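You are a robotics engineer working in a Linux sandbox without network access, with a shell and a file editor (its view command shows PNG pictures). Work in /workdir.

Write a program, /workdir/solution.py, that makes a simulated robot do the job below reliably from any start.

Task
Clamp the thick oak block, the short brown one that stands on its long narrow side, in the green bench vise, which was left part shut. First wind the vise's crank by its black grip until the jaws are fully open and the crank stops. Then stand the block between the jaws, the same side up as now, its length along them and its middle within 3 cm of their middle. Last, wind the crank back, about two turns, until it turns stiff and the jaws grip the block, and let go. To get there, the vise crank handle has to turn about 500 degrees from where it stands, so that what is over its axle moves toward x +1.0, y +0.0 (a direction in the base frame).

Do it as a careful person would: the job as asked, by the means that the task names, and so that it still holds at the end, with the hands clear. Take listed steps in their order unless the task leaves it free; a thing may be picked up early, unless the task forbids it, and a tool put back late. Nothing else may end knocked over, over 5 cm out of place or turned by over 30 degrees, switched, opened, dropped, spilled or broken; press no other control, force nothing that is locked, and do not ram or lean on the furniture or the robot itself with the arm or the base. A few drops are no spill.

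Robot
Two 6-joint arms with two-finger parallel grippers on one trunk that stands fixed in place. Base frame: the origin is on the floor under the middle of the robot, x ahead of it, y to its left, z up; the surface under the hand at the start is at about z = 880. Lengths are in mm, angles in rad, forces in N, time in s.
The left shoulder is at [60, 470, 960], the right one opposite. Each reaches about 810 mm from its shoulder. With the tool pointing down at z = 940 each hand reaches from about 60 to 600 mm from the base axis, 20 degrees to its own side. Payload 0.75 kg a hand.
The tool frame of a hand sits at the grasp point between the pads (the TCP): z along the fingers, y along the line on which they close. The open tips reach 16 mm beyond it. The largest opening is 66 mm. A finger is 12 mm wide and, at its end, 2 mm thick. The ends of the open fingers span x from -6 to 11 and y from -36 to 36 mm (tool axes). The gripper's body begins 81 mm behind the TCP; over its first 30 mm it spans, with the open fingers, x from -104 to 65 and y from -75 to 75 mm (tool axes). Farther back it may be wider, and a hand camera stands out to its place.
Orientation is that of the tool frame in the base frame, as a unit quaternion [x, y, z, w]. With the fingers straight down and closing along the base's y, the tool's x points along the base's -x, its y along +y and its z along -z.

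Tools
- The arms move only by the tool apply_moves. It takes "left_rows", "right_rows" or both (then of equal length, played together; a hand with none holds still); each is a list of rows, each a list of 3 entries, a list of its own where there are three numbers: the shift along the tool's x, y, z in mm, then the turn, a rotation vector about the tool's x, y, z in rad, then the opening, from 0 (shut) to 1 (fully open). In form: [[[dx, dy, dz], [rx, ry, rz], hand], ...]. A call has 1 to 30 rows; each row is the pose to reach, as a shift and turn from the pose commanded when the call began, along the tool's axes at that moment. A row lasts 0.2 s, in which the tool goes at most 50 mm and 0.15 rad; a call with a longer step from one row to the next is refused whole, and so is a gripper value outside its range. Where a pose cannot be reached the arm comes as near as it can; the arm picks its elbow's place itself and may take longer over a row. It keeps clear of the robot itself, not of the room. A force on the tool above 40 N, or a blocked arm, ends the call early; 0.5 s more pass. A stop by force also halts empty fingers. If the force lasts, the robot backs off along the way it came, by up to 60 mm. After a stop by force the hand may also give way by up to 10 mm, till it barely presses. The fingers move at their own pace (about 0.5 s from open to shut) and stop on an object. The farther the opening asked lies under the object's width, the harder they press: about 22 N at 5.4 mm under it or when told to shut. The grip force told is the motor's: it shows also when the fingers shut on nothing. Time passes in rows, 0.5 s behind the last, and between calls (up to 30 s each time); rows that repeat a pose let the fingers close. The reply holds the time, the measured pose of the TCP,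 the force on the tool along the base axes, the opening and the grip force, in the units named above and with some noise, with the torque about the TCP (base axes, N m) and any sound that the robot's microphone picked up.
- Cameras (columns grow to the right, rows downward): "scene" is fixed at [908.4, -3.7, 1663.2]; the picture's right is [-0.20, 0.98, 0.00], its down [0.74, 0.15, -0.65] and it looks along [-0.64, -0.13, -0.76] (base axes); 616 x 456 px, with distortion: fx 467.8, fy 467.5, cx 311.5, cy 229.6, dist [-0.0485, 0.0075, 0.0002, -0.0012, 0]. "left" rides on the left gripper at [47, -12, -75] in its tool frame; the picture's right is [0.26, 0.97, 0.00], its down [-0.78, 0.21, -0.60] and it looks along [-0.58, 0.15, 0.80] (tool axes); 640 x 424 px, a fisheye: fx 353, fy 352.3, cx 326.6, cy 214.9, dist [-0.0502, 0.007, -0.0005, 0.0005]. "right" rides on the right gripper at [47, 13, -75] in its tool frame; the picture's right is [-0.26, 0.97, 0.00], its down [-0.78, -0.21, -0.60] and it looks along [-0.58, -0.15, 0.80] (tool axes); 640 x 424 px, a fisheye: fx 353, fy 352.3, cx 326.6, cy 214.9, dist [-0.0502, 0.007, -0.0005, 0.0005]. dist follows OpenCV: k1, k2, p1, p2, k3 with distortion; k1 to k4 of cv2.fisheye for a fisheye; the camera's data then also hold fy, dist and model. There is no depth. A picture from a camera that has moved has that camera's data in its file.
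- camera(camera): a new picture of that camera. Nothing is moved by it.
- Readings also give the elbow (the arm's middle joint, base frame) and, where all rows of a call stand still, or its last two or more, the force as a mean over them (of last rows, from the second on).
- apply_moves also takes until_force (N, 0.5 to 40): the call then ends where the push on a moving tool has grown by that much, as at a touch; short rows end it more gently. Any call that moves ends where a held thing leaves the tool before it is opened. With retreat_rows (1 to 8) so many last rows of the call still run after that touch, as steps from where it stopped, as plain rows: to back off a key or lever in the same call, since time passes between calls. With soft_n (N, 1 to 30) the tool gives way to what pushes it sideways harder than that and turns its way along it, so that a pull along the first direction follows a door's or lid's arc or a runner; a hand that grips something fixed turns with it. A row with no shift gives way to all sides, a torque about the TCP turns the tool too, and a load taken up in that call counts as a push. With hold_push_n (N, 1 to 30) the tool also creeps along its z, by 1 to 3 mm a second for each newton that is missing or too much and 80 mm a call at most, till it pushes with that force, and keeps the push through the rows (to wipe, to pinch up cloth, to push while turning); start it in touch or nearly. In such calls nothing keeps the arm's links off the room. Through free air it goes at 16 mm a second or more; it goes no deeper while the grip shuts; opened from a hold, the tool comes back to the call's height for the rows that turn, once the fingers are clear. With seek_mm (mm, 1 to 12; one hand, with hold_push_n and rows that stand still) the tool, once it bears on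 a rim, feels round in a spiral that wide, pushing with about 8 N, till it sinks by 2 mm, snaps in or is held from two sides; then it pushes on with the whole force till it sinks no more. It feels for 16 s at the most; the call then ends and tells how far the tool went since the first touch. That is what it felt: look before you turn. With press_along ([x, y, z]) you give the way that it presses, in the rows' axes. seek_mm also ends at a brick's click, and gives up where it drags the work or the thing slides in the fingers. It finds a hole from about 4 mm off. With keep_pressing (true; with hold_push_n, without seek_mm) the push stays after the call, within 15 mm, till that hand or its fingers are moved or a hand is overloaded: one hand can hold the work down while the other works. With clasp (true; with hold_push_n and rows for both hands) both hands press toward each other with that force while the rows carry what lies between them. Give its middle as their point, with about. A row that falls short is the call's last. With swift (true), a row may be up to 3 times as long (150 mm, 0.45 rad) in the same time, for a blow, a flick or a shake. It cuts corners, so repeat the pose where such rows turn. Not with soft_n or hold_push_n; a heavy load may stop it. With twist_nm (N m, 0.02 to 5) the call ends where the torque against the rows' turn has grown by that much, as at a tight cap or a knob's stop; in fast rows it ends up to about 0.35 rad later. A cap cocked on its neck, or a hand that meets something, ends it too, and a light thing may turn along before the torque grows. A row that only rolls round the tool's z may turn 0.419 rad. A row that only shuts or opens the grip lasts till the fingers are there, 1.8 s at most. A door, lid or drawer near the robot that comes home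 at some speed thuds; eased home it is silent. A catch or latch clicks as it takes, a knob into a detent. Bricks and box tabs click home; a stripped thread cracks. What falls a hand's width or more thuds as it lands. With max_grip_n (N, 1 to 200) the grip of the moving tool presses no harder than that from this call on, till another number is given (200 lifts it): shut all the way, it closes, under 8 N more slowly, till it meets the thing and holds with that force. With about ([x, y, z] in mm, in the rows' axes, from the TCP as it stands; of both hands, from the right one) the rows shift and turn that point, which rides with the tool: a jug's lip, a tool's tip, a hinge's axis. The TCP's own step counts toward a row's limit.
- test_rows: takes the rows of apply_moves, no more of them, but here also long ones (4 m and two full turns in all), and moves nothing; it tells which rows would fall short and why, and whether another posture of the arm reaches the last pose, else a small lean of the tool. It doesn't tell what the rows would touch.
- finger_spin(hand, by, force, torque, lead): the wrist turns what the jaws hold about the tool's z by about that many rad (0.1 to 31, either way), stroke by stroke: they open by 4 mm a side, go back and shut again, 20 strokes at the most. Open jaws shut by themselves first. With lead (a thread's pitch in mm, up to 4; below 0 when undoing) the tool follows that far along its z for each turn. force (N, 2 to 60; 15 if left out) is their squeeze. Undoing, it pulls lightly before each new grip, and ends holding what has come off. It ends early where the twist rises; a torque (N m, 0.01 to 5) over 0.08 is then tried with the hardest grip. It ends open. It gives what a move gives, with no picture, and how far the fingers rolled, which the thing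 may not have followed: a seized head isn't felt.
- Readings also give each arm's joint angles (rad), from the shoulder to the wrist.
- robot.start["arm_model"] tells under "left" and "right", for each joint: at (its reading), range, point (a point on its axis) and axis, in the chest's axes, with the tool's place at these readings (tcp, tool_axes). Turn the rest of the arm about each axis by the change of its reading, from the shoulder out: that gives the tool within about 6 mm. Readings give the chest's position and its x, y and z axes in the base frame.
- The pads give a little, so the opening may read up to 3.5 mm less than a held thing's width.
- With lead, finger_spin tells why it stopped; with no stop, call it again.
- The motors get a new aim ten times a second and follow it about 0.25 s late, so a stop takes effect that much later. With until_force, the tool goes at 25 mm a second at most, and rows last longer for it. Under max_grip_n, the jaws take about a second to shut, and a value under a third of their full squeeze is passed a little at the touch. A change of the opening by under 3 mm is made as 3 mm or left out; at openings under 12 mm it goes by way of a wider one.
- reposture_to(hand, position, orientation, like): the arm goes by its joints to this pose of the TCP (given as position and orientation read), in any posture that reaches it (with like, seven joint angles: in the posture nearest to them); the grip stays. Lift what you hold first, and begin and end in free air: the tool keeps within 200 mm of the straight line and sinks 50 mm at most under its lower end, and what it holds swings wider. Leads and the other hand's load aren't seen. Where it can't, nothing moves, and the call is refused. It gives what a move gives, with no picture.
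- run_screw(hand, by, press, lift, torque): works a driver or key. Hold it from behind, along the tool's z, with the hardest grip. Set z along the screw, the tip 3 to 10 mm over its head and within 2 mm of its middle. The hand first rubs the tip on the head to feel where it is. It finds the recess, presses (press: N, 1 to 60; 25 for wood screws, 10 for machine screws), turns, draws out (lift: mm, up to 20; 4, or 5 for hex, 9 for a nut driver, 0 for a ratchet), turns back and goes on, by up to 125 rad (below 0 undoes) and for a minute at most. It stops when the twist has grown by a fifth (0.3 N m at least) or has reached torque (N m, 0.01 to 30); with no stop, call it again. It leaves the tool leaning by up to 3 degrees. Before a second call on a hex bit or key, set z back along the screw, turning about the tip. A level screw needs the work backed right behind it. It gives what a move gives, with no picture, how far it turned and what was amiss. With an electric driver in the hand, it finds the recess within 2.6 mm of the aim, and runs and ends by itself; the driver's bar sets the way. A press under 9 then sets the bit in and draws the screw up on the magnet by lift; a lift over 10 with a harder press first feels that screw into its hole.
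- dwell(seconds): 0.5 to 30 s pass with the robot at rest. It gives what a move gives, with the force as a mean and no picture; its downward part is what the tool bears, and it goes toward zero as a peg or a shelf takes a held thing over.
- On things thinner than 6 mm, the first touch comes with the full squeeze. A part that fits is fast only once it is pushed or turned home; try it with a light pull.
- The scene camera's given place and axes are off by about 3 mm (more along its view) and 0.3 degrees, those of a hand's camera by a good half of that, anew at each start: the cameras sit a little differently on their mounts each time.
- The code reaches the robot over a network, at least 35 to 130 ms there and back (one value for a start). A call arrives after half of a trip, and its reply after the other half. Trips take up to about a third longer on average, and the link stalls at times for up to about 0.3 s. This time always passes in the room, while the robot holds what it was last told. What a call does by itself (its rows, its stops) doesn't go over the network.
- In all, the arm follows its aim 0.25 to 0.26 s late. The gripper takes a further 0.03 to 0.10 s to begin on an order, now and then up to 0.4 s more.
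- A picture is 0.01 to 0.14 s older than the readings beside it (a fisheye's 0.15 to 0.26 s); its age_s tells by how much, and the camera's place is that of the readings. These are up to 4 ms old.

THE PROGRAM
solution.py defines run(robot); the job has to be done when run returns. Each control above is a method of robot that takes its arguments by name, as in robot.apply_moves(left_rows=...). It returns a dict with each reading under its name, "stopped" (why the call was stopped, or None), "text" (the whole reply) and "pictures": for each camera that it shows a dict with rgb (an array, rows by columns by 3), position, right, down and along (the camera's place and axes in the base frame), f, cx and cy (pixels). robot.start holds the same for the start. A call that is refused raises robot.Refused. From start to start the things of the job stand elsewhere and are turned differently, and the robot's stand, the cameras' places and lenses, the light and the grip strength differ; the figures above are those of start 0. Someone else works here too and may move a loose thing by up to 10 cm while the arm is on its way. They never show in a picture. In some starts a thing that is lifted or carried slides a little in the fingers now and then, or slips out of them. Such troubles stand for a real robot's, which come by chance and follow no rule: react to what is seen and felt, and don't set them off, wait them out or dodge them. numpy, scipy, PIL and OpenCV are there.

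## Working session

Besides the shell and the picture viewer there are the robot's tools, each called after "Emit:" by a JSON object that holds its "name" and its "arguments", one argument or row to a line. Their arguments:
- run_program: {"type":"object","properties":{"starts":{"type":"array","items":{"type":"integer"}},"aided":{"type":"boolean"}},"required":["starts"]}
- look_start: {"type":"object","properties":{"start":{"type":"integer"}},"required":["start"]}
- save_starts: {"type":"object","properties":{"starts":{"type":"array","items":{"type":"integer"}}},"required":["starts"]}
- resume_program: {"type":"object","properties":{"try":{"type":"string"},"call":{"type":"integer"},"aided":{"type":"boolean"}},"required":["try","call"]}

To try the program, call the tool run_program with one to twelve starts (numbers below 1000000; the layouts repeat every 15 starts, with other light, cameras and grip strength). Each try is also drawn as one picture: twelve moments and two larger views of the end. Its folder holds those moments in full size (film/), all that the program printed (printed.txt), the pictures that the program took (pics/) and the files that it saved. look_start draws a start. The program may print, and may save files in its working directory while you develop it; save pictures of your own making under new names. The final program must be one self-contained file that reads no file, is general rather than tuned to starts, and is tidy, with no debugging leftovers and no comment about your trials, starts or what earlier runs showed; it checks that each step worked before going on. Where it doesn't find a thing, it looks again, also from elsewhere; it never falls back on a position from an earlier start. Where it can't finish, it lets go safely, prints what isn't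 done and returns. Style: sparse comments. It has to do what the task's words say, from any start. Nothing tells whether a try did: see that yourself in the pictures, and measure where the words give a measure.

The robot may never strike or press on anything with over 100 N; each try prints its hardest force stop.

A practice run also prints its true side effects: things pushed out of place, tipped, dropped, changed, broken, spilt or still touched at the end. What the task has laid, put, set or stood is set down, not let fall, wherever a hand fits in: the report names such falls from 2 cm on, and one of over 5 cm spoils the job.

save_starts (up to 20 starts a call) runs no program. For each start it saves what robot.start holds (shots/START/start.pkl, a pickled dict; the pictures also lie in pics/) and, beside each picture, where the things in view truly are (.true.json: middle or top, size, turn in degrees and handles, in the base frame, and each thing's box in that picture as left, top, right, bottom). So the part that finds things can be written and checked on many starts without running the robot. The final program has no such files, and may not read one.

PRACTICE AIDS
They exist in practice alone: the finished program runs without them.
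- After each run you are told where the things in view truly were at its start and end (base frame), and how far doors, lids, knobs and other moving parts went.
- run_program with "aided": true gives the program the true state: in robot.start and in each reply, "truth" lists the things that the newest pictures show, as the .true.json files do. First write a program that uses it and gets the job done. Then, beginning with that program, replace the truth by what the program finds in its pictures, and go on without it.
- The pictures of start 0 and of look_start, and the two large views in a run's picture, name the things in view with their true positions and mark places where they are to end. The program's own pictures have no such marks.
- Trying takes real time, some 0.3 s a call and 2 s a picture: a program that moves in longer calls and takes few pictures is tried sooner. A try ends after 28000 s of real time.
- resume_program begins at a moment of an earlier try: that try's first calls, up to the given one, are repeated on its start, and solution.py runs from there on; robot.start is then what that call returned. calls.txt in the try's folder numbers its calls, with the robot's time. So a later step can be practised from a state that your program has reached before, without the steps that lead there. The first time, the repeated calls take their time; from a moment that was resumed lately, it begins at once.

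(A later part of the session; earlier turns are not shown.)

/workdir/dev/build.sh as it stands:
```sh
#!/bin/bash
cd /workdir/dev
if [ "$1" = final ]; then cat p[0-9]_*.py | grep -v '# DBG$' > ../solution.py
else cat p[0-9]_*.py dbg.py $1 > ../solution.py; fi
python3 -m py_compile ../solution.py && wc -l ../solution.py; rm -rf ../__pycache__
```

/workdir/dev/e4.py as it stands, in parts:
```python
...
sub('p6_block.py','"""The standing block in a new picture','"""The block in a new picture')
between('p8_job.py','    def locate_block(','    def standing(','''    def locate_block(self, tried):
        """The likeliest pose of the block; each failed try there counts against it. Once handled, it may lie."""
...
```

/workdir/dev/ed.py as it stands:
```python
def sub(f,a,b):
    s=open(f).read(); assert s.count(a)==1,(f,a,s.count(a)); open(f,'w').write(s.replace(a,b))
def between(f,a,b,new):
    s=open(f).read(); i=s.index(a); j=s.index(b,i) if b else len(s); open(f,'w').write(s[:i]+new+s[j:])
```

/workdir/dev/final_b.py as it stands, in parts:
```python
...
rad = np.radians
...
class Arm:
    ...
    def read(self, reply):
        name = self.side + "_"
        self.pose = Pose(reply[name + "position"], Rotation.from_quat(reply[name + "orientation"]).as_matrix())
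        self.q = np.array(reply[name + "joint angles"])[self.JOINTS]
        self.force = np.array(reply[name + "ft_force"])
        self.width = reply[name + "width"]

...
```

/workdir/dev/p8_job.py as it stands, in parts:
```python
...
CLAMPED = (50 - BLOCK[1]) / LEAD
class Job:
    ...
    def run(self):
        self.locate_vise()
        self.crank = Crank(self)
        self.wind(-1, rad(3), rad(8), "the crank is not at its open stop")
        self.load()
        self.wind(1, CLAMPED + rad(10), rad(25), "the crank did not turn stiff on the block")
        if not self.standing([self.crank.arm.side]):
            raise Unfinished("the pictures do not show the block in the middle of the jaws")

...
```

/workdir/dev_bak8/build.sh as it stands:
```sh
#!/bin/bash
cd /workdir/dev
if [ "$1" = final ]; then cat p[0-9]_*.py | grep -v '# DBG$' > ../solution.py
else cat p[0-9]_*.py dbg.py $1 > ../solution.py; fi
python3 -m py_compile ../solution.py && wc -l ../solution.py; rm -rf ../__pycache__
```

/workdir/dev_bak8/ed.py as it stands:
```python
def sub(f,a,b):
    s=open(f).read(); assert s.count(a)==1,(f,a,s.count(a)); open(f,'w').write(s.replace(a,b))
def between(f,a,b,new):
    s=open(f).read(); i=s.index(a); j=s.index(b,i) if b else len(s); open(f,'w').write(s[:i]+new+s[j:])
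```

Emit:
{"name": "run_program", "arguments": {
  "starts": [122,123,124,125,127,128,130,131,132,133,134,136]
}}

```text
start 122: the program ran to its end; ended at 475 s after 275 calls; force stops 1, the hardest at 40 N; side effects: none; picture: runs/067_start122/film.png
truly, at the start (base frame, mm): vise crank handle middle [358.0, -59.0, 925.0], turned to 500.0 degrees (shut 0.0, open 2880.0); oak corner block middle [710.0, -237.0, 922.0], turned 0.0 degrees; vise jaws top [370.0, -203.0, 960.0], turned 180.0 degrees; vise sliding jaw middle [370.0, -175.0, 960.0], slid to 8.3 (shut 0.0, open 48.0)
truly, at the end (base frame, mm): vise crank handle middle [363.0, -63.0, 958.0], turned to 741.2 degrees (shut 0.0, open 2880.0); oak corner block middle [371.0, -201.0, 1003.0], turned 0.0 degrees; wood glue bottle middle [370.0, -670.0, 962.0], turned 160.0 degrees; vise sliding jaw middle [370.0, -179.0, 960.0], slid to 12.4 (shut 0.0, open 48.0); masking tape roll middle [310.0, -810.0, 898.0], turned 0.0 degrees
truly, parts that move: vise crank handle turns from 0 (shut) to 2880 (open) degrees: 500 at the start, -0 to 741.2 on the way, 741.2 at the end; vise sliding jaw slides from 0 (shut) to 48 (open) mm: 8.3 at the start, 0 to 12.4 on the way, 12.4 at the end
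The block is clamped in the vise.

start 123: the program ran to its end; ended at 520 s after 311 calls; force stops 2, the hardest at 40 N; side effects: none; picture: runs/067_start123/film.png
truly, at the start (base frame, mm): vise crank handle middle [358.0, -159.0, 925.0], turned to 500.0 degrees (shut 0.0, open 2880.0); oak corner block middle [517.0, -362.0, 922.0], turned 0.0 degrees; vise jaws top [370.0, -303.0, 960.0], turned 180.0 degrees; vise sliding jaw middle [370.0, -275.0, 960.0], slid to 8.3 (shut 0.0, open 48.0)
truly, at the end (base frame, mm): vise crank handle middle [364.0, -163.0, 958.0], turned to 739.1 degrees (shut 0.0, open 2880.0); oak corner block middle [361.0, -301.0, 1003.0], turned 0.0 degrees; vise sliding jaw middle [370.0, -279.0, 960.0], slid to 12.3 (shut 0.0, open 48.0); wood glue bottle middle [370.0, -770.0, 962.0], turned 160.0 degrees
truly, parts that move: vise crank handle turns from 0 (shut) to 2880 (open) degrees: 500 at the start, -0 to 739.1 on the way, 739.1 at the end; vise sliding jaw slides from 0 (shut) to 48 (open) mm: 8.3 at the start, 0 to 12.3 on the way, 12.3 at the end
The block is clamped in the vise.

start 124: the program ran to its end; ended at 527 s after 310 calls; force stops 2, the hardest at 40 N; side effects: none; picture: runs/067_start124/film.png
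truly, at the start (base frame, mm): vise crank handle middle [295.0, 211.0, 925.0], turned to 500.0 degrees (shut 0.0, open 2880.0); oak corner block middle [560.0, 267.0, 922.0], turned 45.0 degrees; vise sliding jaw middle [385.0, 138.0, 960.0], slid to 8.3 (shut 0.0, open 48.0)
truly, at the end (base frame, mm): vise crank handle middle [303.0, 214.0, 959.0], turned to 734.2 degrees (shut 0.0, open 2880.0); oak corner block middle [403.0, 118.0, 1003.0], turned 45.0 degrees; vise sliding jaw middle [388.0, 135.0, 960.0], slid to 12.2 (shut 0.0, open 48.0)
truly, parts that move: vise crank handle turns from 0 (shut) to 2880 (open) degrees: 500 at the start, -0 to 741 on the way, 734.2 at the end; vise sliding jaw slides from 0 (shut) to 48 (open) mm: 8.3 at the start, 0 to 12.3 on the way, 12.2 at the end
The block is clamped in the vise.

start 125: the program ran to its end; ended at 481 s after 284 calls; force stops 2, the hardest at 40 N; side effects: none; picture: runs/067_start125/film.png
truly, at the start (base frame, mm): vise crank handle middle [358.0, -109.0, 925.0], turned to 500.0 degrees (shut 0.0, open 2880.0); oak corner block middle [674.0, -245.0, 922.0], turned 0.0 degrees; vise jaws top [370.0, -253.0, 960.0], turned 180.0 degrees; vise sliding jaw middle [370.0, -225.0, 960.0], slid to 8.3 (shut 0.0, open 48.0)
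truly, at the end (base frame, mm): vise crank handle middle [363.0, -113.0, 958.0], turned to 740.4 degrees (shut 0.0, open 2880.0); oak corner block middle [369.0, -251.0, 1003.0], turned 0.0 degrees; vise sliding jaw middle [370.0, -229.0, 960.0], slid to 12.3 (shut 0.0, open 48.0); wood glue bottle middle [370.0, -720.0, 962.0], turned 160.0 degrees
truly, parts that move: vise crank handle turns from 0 (shut) to 2880 (open) degrees: 500 at the start, -0 to 740.4 on the way, 740.4 at the end; vise sliding jaw slides from 0 (shut) to 48 (open) mm: 8.3 at the start, 0 to 12.3 on the way, 12.3 at the end
The block is clamped in the vise.

start 127: the program ran to its end; ended at 520 s after 307 calls; force stops 1, the hardest at 40 N; side effects: none; picture: runs/067_start127/film.png
truly, at the start (base frame, mm): vise crank handle middle [358.0, -59.0, 925.0], turned to 500.0 degrees (shut 0.0, open 2880.0); oak corner block middle [602.0, -231.0, 922.0], turned 0.0 degrees; vise jaws top [370.0, -203.0, 960.0], turned 180.0 degrees; vise sliding jaw middle [370.0, -175.0, 960.0], slid to 8.3 (shut 0.0, open 48.0)
truly, at the end (base frame, mm): vise crank handle middle [364.0, -63.0, 958.0], turned to 739.5 degrees (shut 0.0, open 2880.0); oak corner block middle [370.0, -201.0, 1003.0], turned 0.0 degrees; wood glue bottle middle [370.0, -670.0, 962.0], turned 160.0 degrees; vise sliding jaw middle [370.0, -179.0, 960.0], slid to 12.3 (shut 0.0, open 48.0); masking tape roll middle [310.0, -810.0, 898.0], turned 0.0 degrees
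truly, parts that move: vise crank handle turns from 0 (shut) to 2880 (open) degrees: 500 at the start, -0 to 739.5 on the way, 739.5 at the end; vise sliding jaw slides from 0 (shut) to 48 (open) mm: 8.3 at the start, 0 to 12.3 on the way, 12.3 at the end
The block is clamped in the vise.

start 128: the program ran to its end; ended at 522 s after 308 calls; force stops 3, the hardest at 40 N; side effects: none; picture: runs/067_start128/film.png
truly, at the start (base frame, mm): vise crank handle middle [358.0, -159.0, 925.0], turned to 500.0 degrees (shut 0.0, open 2880.0); oak corner block middle [534.0, -333.0, 922.0], turned 0.0 degrees; vise jaws top [370.0, -303.0, 960.0], turned 180.0 degrees; vise sliding jaw middle [370.0, -275.0, 960.0], slid to 8.3 (shut 0.0, open 48.0)
truly, at the end (base frame, mm): vise crank handle middle [364.0, -163.0, 958.0], turned to 739.0 degrees (shut 0.0, open 2880.0); oak corner block middle [367.0, -301.0, 1003.0], turned 0.0 degrees; vise sliding jaw middle [370.0, -279.0, 960.0], slid to 12.3 (shut 0.0, open 48.0); wood glue bottle middle [370.0, -770.0, 962.0], turned 160.0 degrees
truly, parts that move: vise crank handle turns from 0 (shut) to 2880 (open) degrees: 500 at the start, -0 to 739 on the way, 739 at the end; vise sliding jaw slides from 0 (shut) to 48 (open) mm: 8.3 at the start, 0 to 12.3 on the way, 12.3 at the end
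The block is clamped in the vise.

start 130: the program ran to its end; ended at 464 s after 264 calls; force stops 0; side effects: none; picture: runs/067_start130/film.png
truly, at the start (base frame, mm): vise crank handle middle [408.0, -9.0, 925.0], turned to 500.0 degrees (shut 0.0, open 2880.0); oak corner block middle [663.0, -176.0, 922.0], turned 0.0 degrees; vise jaws top [420.0, -153.0, 960.0], turned 180.0 degrees; vise sliding jaw middle [420.0, -125.0, 960.0], slid to 8.3 (shut 0.0, open 48.0)
truly, at the end (base frame, mm): vise crank handle middle [413.0, -13.0, 958.0], turned to 740.7 degrees (shut 0.0, open 2880.0); oak corner block middle [421.0, -151.0, 1003.0], turned 0.0 degrees; wood glue bottle middle [420.0, -620.0, 962.0], turned 160.0 degrees; masking tape roll middle [360.0, -760.0, 898.0], turned 0.0 degrees; vise sliding jaw middle [420.0, -129.0, 960.0], slid to 12.3 (shut 0.0, open 48.0)
truly, parts that move: vise crank handle turns from 0 (shut) to 2880 (open) degrees: 500 at the start, -0 to 740.7 on the way, 740.7 at the end; vise sliding jaw slides from 0 (shut) to 48 (open) mm: 8.3 at the start, 0 to 12.3 on the way, 12.3 at the end
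The block is clamped in the vise.

start 131: the program ran to its end; ended at 526 s after 294 calls; force stops 0; side effects: none; picture: runs/067_start131/film.png
truly, at the start (base frame, mm): vise crank handle middle [295.0, 211.0, 925.0], turned to 500.0 degrees (shut 0.0, open 2880.0); oak corner block middle [602.0, 257.0, 922.0], turned 45.0 degrees; vise sliding jaw middle [385.0, 138.0, 960.0], slid to 8.3 (shut 0.0, open 48.0)
truly, at the end (base frame, mm): vise crank handle middle [301.0, 212.0, 958.0], turned to 742.3 degrees (shut 0.0, open 2880.0); oak corner block middle [403.0, 118.0, 1003.0], turned 45.0 degrees; vise sliding jaw middle [388.0, 135.0, 960.0], slid to 12.4 (shut 0.0, open 48.0)
truly, parts that move: vise crank handle turns from 0 (shut) to 2880 (open) degrees: 500 at the start, -0 to 742.3 on the way, 742.3 at the end; vise sliding jaw slides from 0 (shut) to 48 (open) mm: 8.3 at the start, 0 to 12.4 on the way, 12.4 at the end
The block is clamped in the vise.

start 132: the program ran to its end; ended at 460 s after 275 calls; force stops 1, the hardest at 40 N; side effects: none; picture: runs/067_start132/film.png
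truly, at the start (base frame, mm): vise crank handle middle [408.0, -59.0, 925.0], turned to 500.0 degrees (shut 0.0, open 2880.0); oak corner block middle [664.0, -274.0, 922.0], turned 0.0 degrees; vise jaws top [420.0, -203.0, 960.0], turned 180.0 degrees; vise sliding jaw middle [420.0, -175.0, 960.0], slid to 8.3 (shut 0.0, open 48.0)
truly, at the end (base frame, mm): vise crank handle middle [413.0, -63.0, 958.0], turned to 741.3 degrees (shut 0.0, open 2880.0); oak corner block middle [421.0, -201.0, 1003.0], turned 0.0 degrees; wood glue bottle middle [420.0, -670.0, 962.0], turned 160.0 degrees; vise sliding jaw middle [420.0, -179.0, 960.0], slid to 12.4 (shut 0.0, open 48.0); masking tape roll middle [360.0, -810.0, 898.0], turned 0.0 degrees
truly, parts that move: vise crank handle turns from 0 (shut) to 2880 (open) degrees: 500 at the start, -0 to 741.3 on the way, 741.3 at the end; vise sliding jaw slides from 0 (shut) to 48 (open) mm: 8.3 at the start, 0 to 12.4 on the way, 12.4 at the end
The block is clamped in the vise.

start 133: the program ran to its end; ended at 466 s after 275 calls; force stops 1, the hardest at 40 N; side effects: none; picture: runs/067_start133/film.png
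truly, at the start (base frame, mm): vise crank handle middle [358.0, -59.0, 925.0], turned to 500.0 degrees (shut 0.0, open 2880.0); oak corner block middle [714.0, -218.0, 922.0], turned 0.0 degrees; vise jaws top [370.0, -203.0, 960.0], turned 180.0 degrees; vise sliding jaw middle [370.0, -175.0, 960.0], slid to 8.3 (shut 0.0, open 48.0)
truly, at the end (base frame, mm): vise crank handle middle [363.0, -63.0, 958.0], turned to 740.3 degrees (shut 0.0, open 2880.0); oak corner block middle [373.0, -201.0, 1003.0], turned 0.0 degrees; wood glue bottle middle [370.0, -670.0, 962.0], turned 160.0 degrees; vise sliding jaw middle [370.0, -179.0, 960.0], slid to 12.3 (shut 0.0, open 48.0); masking tape roll middle [310.0, -810.0, 898.0], turned 0.0 degrees
truly, parts that move: vise crank handle turns from 0 (shut) to 2880 (open) degrees: 500 at the start, -0 to 740.3 on the way, 740.3 at the end; vise sliding jaw slides from 0 (shut) to 48 (open) mm: 8.3 at the start, 0 to 12.3 on the way, 12.3 at the end
The block is clamped in the vise.

start 134: the program ran to its end; ended at 511 s after 289 calls; force stops 0; side effects: none; picture: runs/067_start134/film.png
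truly, at the start (base frame, mm): vise crank handle middle [366.0, 211.0, 925.0], turned to 500.0 degrees (shut 0.0, open 2880.0); oak corner block middle [668.0, 282.0, 922.0], turned 45.0 degrees; vise jaws top [476.0, 118.0, 960.0], turned -135.0 degrees; vise sliding jaw middle [456.0, 138.0, 960.0], slid to 8.3 (shut 0.0, open 48.0)
truly, at the end (base frame, mm): vise crank handle middle [372.0, 212.0, 958.0], turned to 742.8 degrees (shut 0.0, open 2880.0); oak corner block middle [475.0, 120.0, 1003.0], turned 45.0 degrees; vise jaws top [479.0, 115.0, 960.0], turned -135.0 degrees; vise sliding jaw middle [459.0, 135.0, 960.0], slid to 12.4 (shut 0.0, open 48.0)
truly, parts that move: vise crank handle turns from 0 (shut) to 2880 (open) degrees: 500 at the start, -0 to 742.8 on the way, 742.8 at the end; vise sliding jaw slides from 0 (shut) to 48 (open) mm: 8.3 at the start, 0 to 12.4 on the way, 12.4 at the end
The block is clamped in the vise.

start 136: the program ran to its end; ended at 504 s after 301 calls; force stops 0; side effects: none; picture: runs/067_start136/film.png
truly, at the start (base frame, mm): vise crank handle middle [295.0, 211.0, 925.0], turned to 500.0 degrees (shut 0.0, open 2880.0); oak corner block middle [670.0, 298.0, 922.0], turned 45.0 degrees; vise jaws top [405.0, 118.0, 960.0], turned -135.0 degrees; vise sliding jaw middle [385.0, 138.0, 960.0], slid to 8.3 (shut 0.0, open 48.0)
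truly, at the end (base frame, mm): vise crank handle middle [301.0, 212.0, 958.0], turned to 742.6 degrees (shut 0.0, open 2880.0); oak corner block middle [402.0, 118.0, 1003.0], turned 45.0 degrees; vise sliding jaw middle [388.0, 135.0, 960.0], slid to 12.4 (shut 0.0, open 48.0)
truly, parts that move: vise crank handle turns from 0 (shut) to 2880 (open) degrees: 500 at the start, -0 to 742.6 on the way, 742.6 at the end; vise sliding jaw slides from 0 (shut) to 48 (open) mm: 8.3 at the start, 0 to 12.4 on the way, 12.4 at the end
The block is clamped in the vise.
```

```bash
cd /workdir/runs/067_start124; tail -32 calls.txt | tr '\n' '|'; echo; ls . pics | tail -24 | tr '\n' ' '; python3 - <<'E'
import glob,cv2,numpy as np
fs=sorted(glob.glob('pics/*_left.png'))[-6:]
ims=[cv2.resize(cv2.imread(f),None,fx=.75,fy=.75,interpolation=cv2.INTER_AREA) for f in fs]
for im,f in zip(ims,fs): cv2.putText(im,f[5:8],(10,25),0,.8,(0,0,255),2)
cv2.imwrite('/workdir/pics/m.png',np.vstack([np.hstack(ims[:3]),np.hstack(ims[3:])]))
E
```

```text
279 487.6 s camera|280 490.2 s apply_moves|281 491.6 s apply_moves|282 492.5 s apply_moves|283 494.3 s apply_moves|284 495.6 s apply_moves|285 496.6 s apply_moves|286 497.6 s apply_moves|287 498.6 s apply_moves|288 499.5 s apply_moves|289 500.5 s apply_moves|290 501.5 s apply_moves|291 502.4 s apply_moves|292 503.4 s apply_moves|293 504.4 s apply_moves|294 505.3 s apply_moves|295 506.4 s apply_moves|296 507.4 s apply_moves|297 508.3 s apply_moves|298 509.3 s apply_moves|299 510.3 s apply_moves|300 511.3 s apply_moves|301 512.2 s apply_moves|302 513.6 s apply_moves|303 515.4 s apply_moves|304 516.5 s apply_moves|305 516.6 s camera|306 520.5 s apply_moves|307 521.4 s apply_moves|308 523.8 s apply_moves|309 523.9 s camera|310 527.2 s apply_moves|
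214_left.json 214_left.png 217_left.json 217_left.png 232_left.json 232_left.png 235_left.json 235_left.png 252_left.json 252_left.png 267_left.json 267_left.png 284_left.json 284_left.png 288_left.json 288_left.png 303_left.json 303_left.png 318_left.json 318_left.png 345_left.json 345_left.png 349_left.json 349_left.png 
```

View /workdir/pics/m.png

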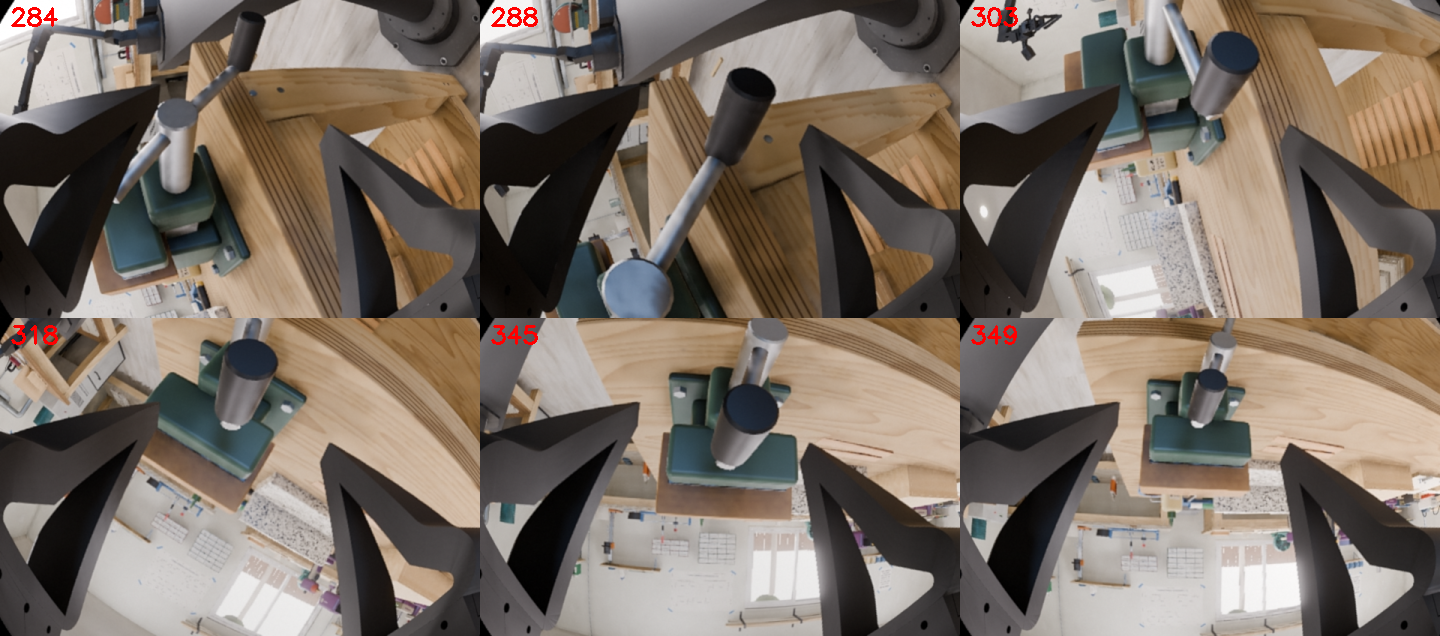

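```bash
cd /workdir; cat > solution.py <<'E'
def run(robot):
    print(robot.start["stopped"], robot.start["left_ft_force"], robot.start["left_width"])
    print(robot.start["text"][:500])
E
```

```text
(no output)
```

Emit:
{"name": "resume_program", "arguments": {
  "try": "067_start124",
  "call": 300
}}

```text
start 124: the program ran to its end; ended at 511 s after 0 calls; force stops 2, the hardest at 40 N; side effects: vise handle is still touched; picture: runs/068_start124/film.png
truly, at the start (base frame, mm): vise crank handle middle [295.0, 211.0, 925.0], turned to 500.0 degrees (shut 0.0, open 2880.0); oak corner block middle [560.0, 267.0, 922.0], turned 45.0 degrees; vise sliding jaw middle [385.0, 138.0, 960.0], slid to 8.3 (shut 0.0, open 48.0)
truly, at the end (base frame, mm): vise crank handle middle [302.0, 212.0, 958.0], turned to 740.1 degrees (shut 0.0, open 2880.0); oak corner block middle [403.0, 118.0, 1003.0], turned 45.0 degrees; vise sliding jaw middle [388.0, 135.0, 960.0], slid to 12.3 (shut 0.0, open 48.0)
truly, parts that move: vise crank handle turns from 0 (shut) to 2880 (open) degrees: 500 at the start, -0 to 740.1 on the way, 740.1 at the end; vise sliding jaw slides from 0 (shut) to 48 (open) mm: 8.3 at the start, 0 to 12.3 on the way, 12.3 at the end
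None [-1.1, 32.0, -6.0] 16.3
clock: 511.3
left_position: [266.2, 236.4, 1005.9]
left_orientation: [0.36, 0.869, -0.028, 0.339]
left_ft_force: [-1.1, 32.0, -6.0]
left_torque: [-0.55, 0.17, -0.19]
left_width: 16.3
left_grasp_force: 31.8
left_joint angles: [1.086, -0.483, 0.0, 2.372, -0.572, 0.742, 0.627]
left_elbow: [20.0, 546.8, 1253.0]
right_position: [281.4, -468.7, 1178.2]
right_orientation: [-0.003, 1.0, -0.001, -0.004]
right_ft_force: [0.4, 0.8, -0.6]
right_torque: [0.0, 0.02, 0.02]
right_width: 66.0
right_grasp_force:
```

Emit:
{"name": "resume_program", "arguments": {
  "try": "067_start124",
  "call": 302
}}

```text
start 124: the program ran to its end; ended at 514 s after 0 calls; force stops 0; side effects: vise handle is still touched; picture: runs/069_start124/film.png
truly, at the start (base frame, mm): vise crank handle middle [295.0, 211.0, 925.0], turned to 500.0 degrees (shut 0.0, open 2880.0); oak corner block middle [560.0, 267.0, 922.0], turned 45.0 degrees; vise sliding jaw middle [385.0, 138.0, 960.0], slid to 8.3 (shut 0.0, open 48.0)
truly, at the end (base frame, mm): vise crank handle middle [303.0, 214.0, 958.0], turned to 734.4 degrees (shut 0.0, open 2880.0); oak corner block middle [403.0, 118.0, 1003.0], turned 45.0 degrees; vise sliding jaw middle [388.0, 135.0, 960.0], slid to 12.2 (shut 0.0, open 48.0)
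truly, parts that move: vise crank handle turns from 0 (shut) to 2880 (open) degrees: 500 at the start, 500 to 741 on the way, 734.4 at the end; vise sliding jaw slides from 0 (shut) to 48 (open) mm: 8.3 at the start, 8.3 to 12.3 on the way, 12.2 at the end
None [-9.8, -0.9, -8.1] 16.3
clock: 513.6
left_position: [270.4, 239.6, 1006.6]
left_orientation: [0.366, 0.873, -0.075, 0.313]
left_ft_force: [-9.8, -0.9, -8.1]
left_torque: [0.2, 0.17, 0.1]
left_width: 16.3
left_grasp_force: 31.8
left_joint angles: [0.956, -0.506, 0.0, 2.368, -0.316, 0.674, 0.347]
left_elbow: [6.0, 545.8, 1251.0]
right_position: [281.4, -468.7, 1178.2]
right_orientation: [-0.003, 1.0, -0.001, -0.004]
right_ft_force: [0.4, 0.8, -0.6]
right_torque: [0.0, 0.02, 0.02]
right_width: 66.0
right_grasp_force: 0.1
```

```bash
cd /workdir; cp dev/final_b.py solution.py; md5sum solution.py
```

```text
f2ce5778b18fde558f802119c442e817  solution.py
```

```bash
cd /workdir/dev; python3 - <<'E'
from ed import *
sub('p8_job.py','CLAMPED + rad(10), rad(25)','CLAMPED + rad(16), rad(30)')
E
cat > x15.py <<'E'
CLAMPED += rad(12)
E
./build.sh x15.py
```

```text
1598 ../solution.py
```

Emit:
{"name": "run_program", "arguments": {
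  "starts": [124,123,120]
}}

```text
start 124: the program ran to its end; ended at 643 s after 389 calls; force stops 0; side effects: none; picture: runs/070_start124/film.png
truly, at the start (base frame, mm): vise crank handle middle [295.0, 211.0, 925.0], turned to 500.0 degrees (shut 0.0, open 2880.0); oak corner block middle [560.0, 267.0, 922.0], turned 45.0 degrees; vise sliding jaw middle [385.0, 138.0, 960.0], slid to 8.3 (shut 0.0, open 48.0)
truly, at the end (base frame, mm): vise crank handle middle [301.0, 212.0, 958.0], turned to 742.7 degrees (shut 0.0, open 2880.0); oak corner block middle [405.0, 120.0, 1003.0], turned 45.0 degrees; vise sliding jaw middle [388.0, 135.0, 960.0], slid to 12.4 (shut 0.0, open 48.0)
truly, parts that move: vise crank handle turns from 0 (shut) to 2880 (open) degrees: 500 at the start, -0 to 742.8 on the way, 742.7 at the end; vise sliding jaw slides from 0 (shut) to 48 (open) mm: 8.3 at the start, 0 to 12.4 on the way, 12.4 at the end
The block is clamped in the vise.

start 123: the program ran to its end; ended at 571 s after 337 calls; force stops 6, the hardest at 40 N; side effects: none; picture: runs/070_start123/film.png
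truly, at the start (base frame, mm): vise crank handle middle [358.0, -159.0, 925.0], turned to 500.0 degrees (shut 0.0, open 2880.0); oak corner block middle [517.0, -362.0, 922.0], turned 0.0 degrees; vise jaws top [370.0, -303.0, 960.0], turned 180.0 degrees; vise sliding jaw middle [370.0, -275.0, 960.0], slid to 8.3 (shut 0.0, open 48.0)
truly, at the end (base frame, mm): vise crank handle middle [363.0, -163.0, 958.0], turned to 740.3 degrees (shut 0.0, open 2880.0); oak corner block middle [362.0, -301.0, 1003.0], turned 0.0 degrees; vise sliding jaw middle [370.0, -279.0, 960.0], slid to 12.3 (shut 0.0, open 48.0); wood glue bottle middle [370.0, -770.0, 962.0], turned 160.0 degrees
truly, parts that move: vise crank handle turns from 0 (shut) to 2880 (open) degrees: 500 at the start, -0 to 740.3 on the way, 740.3 at the end; vise sliding jaw slides from 0 (shut) to 48 (open) mm: 8.3 at the start, 0 to 12.3 on the way, 12.3 at the end
The block is clamped in the vise.

start 120: the program ran to its end; ended at 508 s after 296 calls; force stops 1, the hardest at 40 N; side effects: none; picture: runs/070_start120/film.png
truly, at the start (base frame, mm): vise crank handle middle [358.0, -59.0, 925.0], turned to 500.0 degrees (shut 0.0, open 2880.0); oak corner block middle [605.0, -222.0, 922.0], turned 0.0 degrees; vise jaws top [370.0, -203.0, 960.0], turned 180.0 degrees; vise sliding jaw middle [370.0, -175.0, 960.0], slid to 8.3 (shut 0.0, open 48.0)
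truly, at the end (base frame, mm): vise crank handle middle [363.0, -63.0, 958.0], turned to 740.7 degrees (shut 0.0, open 2880.0); oak corner block middle [370.0, -201.0, 1003.0], turned 0.0 degrees; wood glue bottle middle [370.0, -670.0, 962.0], turned 160.0 degrees; vise sliding jaw middle [370.0, -179.0, 960.0], slid to 12.3 (shut 0.0, open 48.0); masking tape roll middle [310.0, -810.0, 898.0], turned 0.0 degrees
truly, parts that move: vise crank handle turns from 0 (shut) to 2880 (open) degrees: 500 at the start, -0 to 741.3 on the way, 740.7 at the end; vise sliding jaw slides from 0 (shut) to 48 (open) mm: 8.3 at the start, 0 to 12.4 on the way, 12.3 at the end
The block is clamped in the vise.
```

```bash
cd /workdir/dev; cat build.sh; ./build.sh final; grep -cE 'LOG|DBG|pickle|open\(' ../solution.py; wc ../solution.py; python3 -c "import ast;ast.parse(open('/workdir/solution.py').read())"; diff ../solution.py final_b.py
```

```text
#!/bin/bash
cd /workdir/dev
if [ "$1" = final ]; then cat p[0-9]_*.py | grep -v '# DBG$' > ../solution.py
else cat p[0-9]_*.py dbg.py $1 > ../solution.py; fi
python3 -m py_compile ../solution.py && wc -l ../solution.py; rm -rf ../__pycache__
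1482 ../solution.py
0
 1482  9359 72794 ../solution.py
1462c1462
<         self.wind(1, CLAMPED + rad(16), rad(30), "the crank did not turn stiff on the block")
---
>         self.wind(1, CLAMPED + rad(10), rad(25), "the crank did not turn stiff on the block")
```

Emit:
{"name": "run_program", "arguments": {
  "starts": [138,139,143,146,148,149,151,152,155,156,157,160]
}}

```text
start 138: the program ran to its end; ended at 532 s after 315 calls; force stops 5, the hardest at 40 N; side effects: none; picture: runs/071_start138/film.png
truly, at the start (base frame, mm): vise crank handle middle [358.0, -159.0, 925.0], turned to 500.0 degrees (shut 0.0, open 2880.0); oak corner block middle [517.0, -362.0, 922.0], turned 0.0 degrees; vise jaws top [370.0, -303.0, 960.0], turned 180.0 degrees; vise sliding jaw middle [370.0, -275.0, 960.0], slid to 8.3 (shut 0.0, open 48.0)
truly, at the end (base frame, mm): vise crank handle middle [364.0, -163.0, 958.0], turned to 738.2 degrees (shut 0.0, open 2880.0); oak corner block middle [365.0, -301.0, 1003.0], turned 0.0 degrees; vise sliding jaw middle [370.0, -279.0, 960.0], slid to 12.3 (shut 0.0, open 48.0); wood glue bottle middle [370.0, -770.0, 962.0], turned 160.0 degrees
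truly, parts that move: vise crank handle turns from 0 (shut) to 2880 (open) degrees: 500 at the start, -0 to 738.2 on the way, 738.2 at the end; vise sliding jaw slides from 0 (shut) to 48 (open) mm: 8.3 at the start, 0 to 12.3 on the way, 12.3 at the end
The block is clamped in the vise.

start 139: the program ran to its end; ended at 542 s after 307 calls; force stops 0; side effects: none; picture: runs/071_start139/film.png
truly, at the start (base frame, mm): vise crank handle middle [295.0, 211.0, 925.0], turned to 500.0 degrees (shut 0.0, open 2880.0); oak corner block middle [560.0, 267.0, 922.0], turned 45.0 degrees; vise sliding jaw middle [385.0, 138.0, 960.0], slid to 8.3 (shut 0.0, open 48.0)
truly, at the end (base frame, mm): vise crank handle middle [301.0, 212.0, 958.0], turned to 742.7 degrees (shut 0.0, open 2880.0); oak corner block middle [402.0, 118.0, 1003.0], turned 45.0 degrees; vise sliding jaw middle [388.0, 135.0, 960.0], slid to 12.4 (shut 0.0, open 48.0)
truly, parts that move: vise crank handle turns from 0 (shut) to 2880 (open) degrees: 500 at the start, -0 to 742.7 on the way, 742.7 at the end; vise sliding jaw slides from 0 (shut) to 48 (open) mm: 8.3 at the start, 0 to 12.4 on the way, 12.4 at the end
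The block is clamped in the vise.

start 143: the program ran to its end; ended at 516 s after 309 calls; force stops 4, the hardest at 40 N; side effects: none; picture: runs/071_start143/film.png
truly, at the start (base frame, mm): vise crank handle middle [358.0, -159.0, 925.0], turned to 500.0 degrees (shut 0.0, open 2880.0); oak corner block middle [534.0, -333.0, 922.0], turned 0.0 degrees; vise jaws top [370.0, -303.0, 960.0], turned 180.0 degrees; vise sliding jaw middle [370.0, -275.0, 960.0], slid to 8.3 (shut 0.0, open 48.0)
truly, at the end (base frame, mm): vise crank handle middle [364.0, -163.0, 958.0], turned to 739.2 degrees (shut 0.0, open 2880.0); oak corner block middle [365.0, -301.0, 1003.0], turned 0.0 degrees; vise sliding jaw middle [370.0, -279.0, 960.0], slid to 12.3 (shut 0.0, open 48.0); wood glue bottle middle [370.0, -770.0, 962.0], turned 160.0 degrees
truly, parts that move: vise crank handle turns from 0 (shut) to 2880 (open) degrees: 500 at the start, -0 to 739.2 on the way, 739.2 at the end; vise sliding jaw slides from 0 (shut) to 48 (open) mm: 8.3 at the start, 0 to 12.3 on the way, 12.3 at the end
The block is clamped in the vise.

start 146: the program ran to its end; ended at 511 s after 304 calls; force stops 0; side effects: none; picture: runs/071_start146/film.png
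truly, at the start (base frame, mm): vise crank handle middle [295.0, 211.0, 925.0], turned to 500.0 degrees (shut 0.0, open 2880.0); oak corner block middle [602.0, 257.0, 922.0], turned 45.0 degrees; vise jaws top [405.0, 118.0, 960.0], turned -135.0 degrees; vise sliding jaw middle [385.0, 138.0, 960.0], slid to 8.3 (shut 0.0, open 48.0)
truly, at the end (base frame, mm): vise crank handle middle [301.0, 212.0, 958.0], turned to 741.7 degrees (shut 0.0, open 2880.0); oak corner block middle [403.0, 119.0, 1003.0], turned 45.0 degrees; vise sliding jaw middle [388.0, 135.0, 960.0], slid to 12.4 (shut 0.0, open 48.0)
truly, parts that move: vise crank handle turns from 0 (shut) to 2880 (open) degrees: 500 at the start, -0 to 742 on the way, 741.7 at the end; vise sliding jaw slides from 0 (shut) to 48 (open) mm: 8.3 at the start, 0 to 12.4 on the way, 12.4 at the end
The block is clamped in the vise.

start 148: the program ran to its end; ended at 566 s after 316 calls; force stops 2, the hardest at 40 N; side effects: none; picture: runs/071_start148/film.png
truly, at the start (base frame, mm): vise crank handle middle [358.0, -59.0, 925.0], turned to 500.0 degrees (shut 0.0, open 2880.0); oak corner block middle [714.0, -218.0, 922.0], turned 0.0 degrees; vise jaws top [370.0, -203.0, 960.0], turned 180.0 degrees; vise sliding jaw middle [370.0, -175.0, 960.0], slid to 8.3 (shut 0.0, open 48.0)
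truly, at the end (base frame, mm): vise crank handle middle [363.0, -63.0, 958.0], turned to 740.5 degrees (shut 0.0, open 2880.0); oak corner block middle [373.0, -201.0, 1003.0], turned 0.0 degrees; wood glue bottle middle [370.0, -670.0, 962.0], turned 160.0 degrees; vise sliding jaw middle [370.0, -179.0, 960.0], slid to 12.3 (shut 0.0, open 48.0); masking tape roll middle [310.0, -810.0, 898.0], turned 0.0 degrees
truly, parts that move: vise crank handle turns from 0 (shut) to 2880 (open) degrees: 500 at the start, -0 to 740.7 on the way, 740.5 at the end; vise sliding jaw slides from 0 (shut) to 48 (open) mm: 8.3 at the start, 0 to 12.3 on the way, 12.3 at the end
The block is clamped in the vise.

start 149: the program ran to its end; ended at 510 s after 306 calls; force stops 0; side effects: none; picture: runs/071_start149/film.png
truly, at the start (base frame, mm): vise crank handle middle [366.0, 211.0, 925.0], turned to 500.0 degrees (shut 0.0, open 2880.0); oak corner block middle [668.0, 282.0, 922.0], turned 45.0 degrees; vise jaws top [476.0, 118.0, 960.0], turned -135.0 degrees; vise sliding jaw middle [456.0, 138.0, 960.0], slid to 8.3 (shut 0.0, open 48.0)
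truly, at the end (base frame, mm): vise crank handle middle [372.0, 212.0, 958.0], turned to 742.8 degrees (shut 0.0, open 2880.0); oak corner block middle [472.0, 116.0, 1003.0], turned 45.0 degrees; vise sliding jaw middle [459.0, 135.0, 960.0], slid to 12.4 (shut 0.0, open 48.0)
truly, parts that move: vise crank handle turns from 0 (shut) to 2880 (open) degrees: 500 at the start, -0 to 742.9 on the way, 742.8 at the end; vise sliding jaw slides from 0 (shut) to 48 (open) mm: 8.3 at the start, 0 to 12.4 on the way, 12.4 at the end
The block is clamped in the vise.

start 151: the program ran to its end; ended at 518 s after 285 calls; force stops 0; side effects: none; picture: runs/071_start151/film.png
truly, at the start (base frame, mm): vise crank handle middle [295.0, 211.0, 925.0], turned to 500.0 degrees (shut 0.0, open 2880.0); oak corner block middle [670.0, 298.0, 922.0], turned 45.0 degrees; vise sliding jaw middle [385.0, 138.0, 960.0], slid to 8.3 (shut 0.0, open 48.0)
truly, at the end (base frame, mm): vise crank handle middle [301.0, 212.0, 958.0], turned to 743.1 degrees (shut 0.0, open 2880.0); oak corner block middle [403.0, 118.0, 1003.0], turned 45.0 degrees; vise sliding jaw middle [388.0, 135.0, 960.0], slid to 12.4 (shut 0.0, open 48.0)
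truly, parts that move: vise crank handle turns from 0 (shut) to 2880 (open) degrees: 500 at the start, -0 to 743.1 on the way, 743.1 at the end; vise sliding jaw slides from 0 (shut) to 48 (open) mm: 8.3 at the start, 0 to 12.4 on the way, 12.4 at the end
The block is clamped in the vise.

start 152: the program ran to its end; ended at 533 s after 307 calls; force stops 1, the hardest at 40 N; side effects: none; picture: runs/071_start152/film.png
truly, at the start (base frame, mm): vise crank handle middle [358.0, -59.0, 925.0], turned to 500.0 degrees (shut 0.0, open 2880.0); oak corner block middle [710.0, -237.0, 922.0], turned 0.0 degrees; vise jaws top [370.0, -203.0, 960.0], turned 180.0 degrees; vise sliding jaw middle [370.0, -175.0, 960.0], slid to 8.3 (shut 0.0, open 48.0)
truly, at the end (base frame, mm): vise crank handle middle [363.0, -63.0, 958.0], turned to 740.1 degrees (shut 0.0, open 2880.0); oak corner block middle [368.0, -201.0, 1003.0], turned 0.0 degrees; wood glue bottle middle [370.0, -670.0, 962.0], turned 160.0 degrees; vise sliding jaw middle [370.0, -179.0, 960.0], slid to 12.3 (shut 0.0, open 48.0); masking tape roll middle [310.0, -810.0, 898.0], turned 0.0 degrees
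truly, parts that move: vise crank handle turns from 0 (shut) to 2880 (open) degrees: 500 at the start, -0 to 740.1 on the way, 740.1 at the end; vise sliding jaw slides from 0 (shut) to 48 (open) mm: 8.3 at the start, 0 to 12.3 on the way, 12.3 at the end
The block is clamped in the vise.

start 155: the program ran to its end; ended at 532 s after 302 calls; force stops 3, the hardest at 40 N; side effects: none; picture: runs/071_start155/film.png
truly, at the start (base frame, mm): vise crank handle middle [358.0, -109.0, 925.0], turned to 500.0 degrees (shut 0.0, open 2880.0); oak corner block middle [674.0, -245.0, 922.0], turned 0.0 degrees; vise jaws top [370.0, -253.0, 960.0], turned 180.0 degrees; vise sliding jaw middle [370.0, -225.0, 960.0], slid to 8.3 (shut 0.0, open 48.0)
truly, at the end (base frame, mm): vise crank handle middle [364.0, -113.0, 958.0], turned to 737.9 degrees (shut 0.0, open 2880.0); oak corner block middle [372.0, -251.0, 1003.0], turned 0.0 degrees; vise sliding jaw middle [370.0, -229.0, 960.0], slid to 12.3 (shut 0.0, open 48.0); wood glue bottle middle [370.0, -720.0, 962.0], turned 160.0 degrees
truly, parts that move: vise crank handle turns from 0 (shut) to 2880 (open) degrees: 500 at the start, -0 to 737.9 on the way, 737.9 at the end; vise sliding jaw slides from 0 (shut) to 48 (open) mm: 8.3 at the start, 0 to 12.3 on the way, 12.3 at the end
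The block is clamped in the vise.

start 156: the program ran to its end; ended at 472 s after 269 calls; force stops 0; side effects: none; picture: runs/071_start156/film.png
truly, at the start (base frame, mm): vise crank handle middle [358.0, -59.0, 925.0], turned to 500.0 degrees (shut 0.0, open 2880.0); oak corner block middle [673.0, -257.0, 922.0], turned 0.0 degrees; vise jaws top [370.0, -203.0, 960.0], turned 180.0 degrees; vise sliding jaw middle [370.0, -175.0, 960.0], slid to 8.3 (shut 0.0, open 48.0)
truly, at the end (base frame, mm): vise crank handle middle [363.0, -63.0, 958.0], turned to 740.8 degrees (shut 0.0, open 2880.0); oak corner block middle [371.0, -201.0, 1003.0], turned 0.0 degrees; wood glue bottle middle [370.0, -670.0, 962.0], turned 160.0 degrees; vise sliding jaw middle [370.0, -179.0, 960.0], slid to 12.3 (shut 0.0, open 48.0); masking tape roll middle [310.0, -810.0, 898.0], turned 0.0 degrees
truly, parts that move: vise crank handle turns from 0 (shut) to 2880 (open) degrees: 500 at the start, -0 to 740.8 on the way, 740.8 at the end; vise sliding jaw slides from 0 (shut) to 48 (open) mm: 8.3 at the start, 0 to 12.3 on the way, 12.3 at the end
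The block is clamped in the vise.

start 157: the program ran to its end; ended at 469 s after 281 calls; force stops 0; side effects: none; picture: runs/071_start157/film.png
truly, at the start (base frame, mm): vise crank handle middle [358.0, -59.0, 925.0], turned to 500.0 degrees (shut 0.0, open 2880.0); oak corner block middle [602.0, -231.0, 922.0], turned 0.0 degrees; vise jaws top [370.0, -203.0, 960.0], turned 180.0 degrees; vise sliding jaw middle [370.0, -175.0, 960.0], slid to 8.3 (shut 0.0, open 48.0)
truly, at the end (base frame, mm): vise crank handle middle [363.0, -63.0, 958.0], turned to 741.2 degrees (shut 0.0, open 2880.0); oak corner block middle [370.0, -201.0, 1003.0], turned 0.0 degrees; wood glue bottle middle [370.0, -670.0, 962.0], turned 160.0 degrees; vise sliding jaw middle [370.0, -179.0, 960.0], slid to 12.4 (shut 0.0, open 48.0); masking tape roll middle [310.0, -810.0, 898.0], turned 0.0 degrees
truly, parts that move: vise crank handle turns from 0 (shut) to 2880 (open) degrees: 500 at the start, -0 to 741.2 on the way, 741.2 at the end; vise sliding jaw slides from 0 (shut) to 48 (open) mm: 8.3 at the start, 0 to 12.4 on the way, 12.4 at the end
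The block is clamped in the vise.

start 160: the program ran to its end; ended at 468 s after 285 calls; force stops 0; side effects: none; picture: runs/071_start160/film.png
truly, at the start (base frame, mm): vise crank handle middle [408.0, -9.0, 925.0], turned to 500.0 degrees (shut 0.0, open 2880.0); oak corner block middle [663.0, -176.0, 922.0], turned 0.0 degrees; vise jaws top [420.0, -153.0, 960.0], turned 180.0 degrees; vise sliding jaw middle [420.0, -125.0, 960.0], slid to 8.3 (shut 0.0, open 48.0)
truly, at the end (base frame, mm): vise crank handle middle [413.0, -13.0, 958.0], turned to 740.3 degrees (shut 0.0, open 2880.0); oak corner block middle [422.0, -151.0, 1003.0], turned 0.0 degrees; wood glue bottle middle [420.0, -620.0, 962.0], turned 160.0 degrees; masking tape roll middle [360.0, -760.0, 898.0], turned 0.0 degrees; vise sliding jaw middle [420.0, -129.0, 960.0], slid to 12.3 (shut 0.0, open 48.0)
truly, parts that move: vise crank handle turns from 0 (shut) to 2880 (open) degrees: 500 at the start, -0 to 740.3 on the way, 740.3 at the end; vise sliding jaw slides from 0 (shut) to 48 (open) mm: 8.3 at the start, 0 to 12.3 on the way, 12.3 at the end
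The block is clamped in the vise.
```

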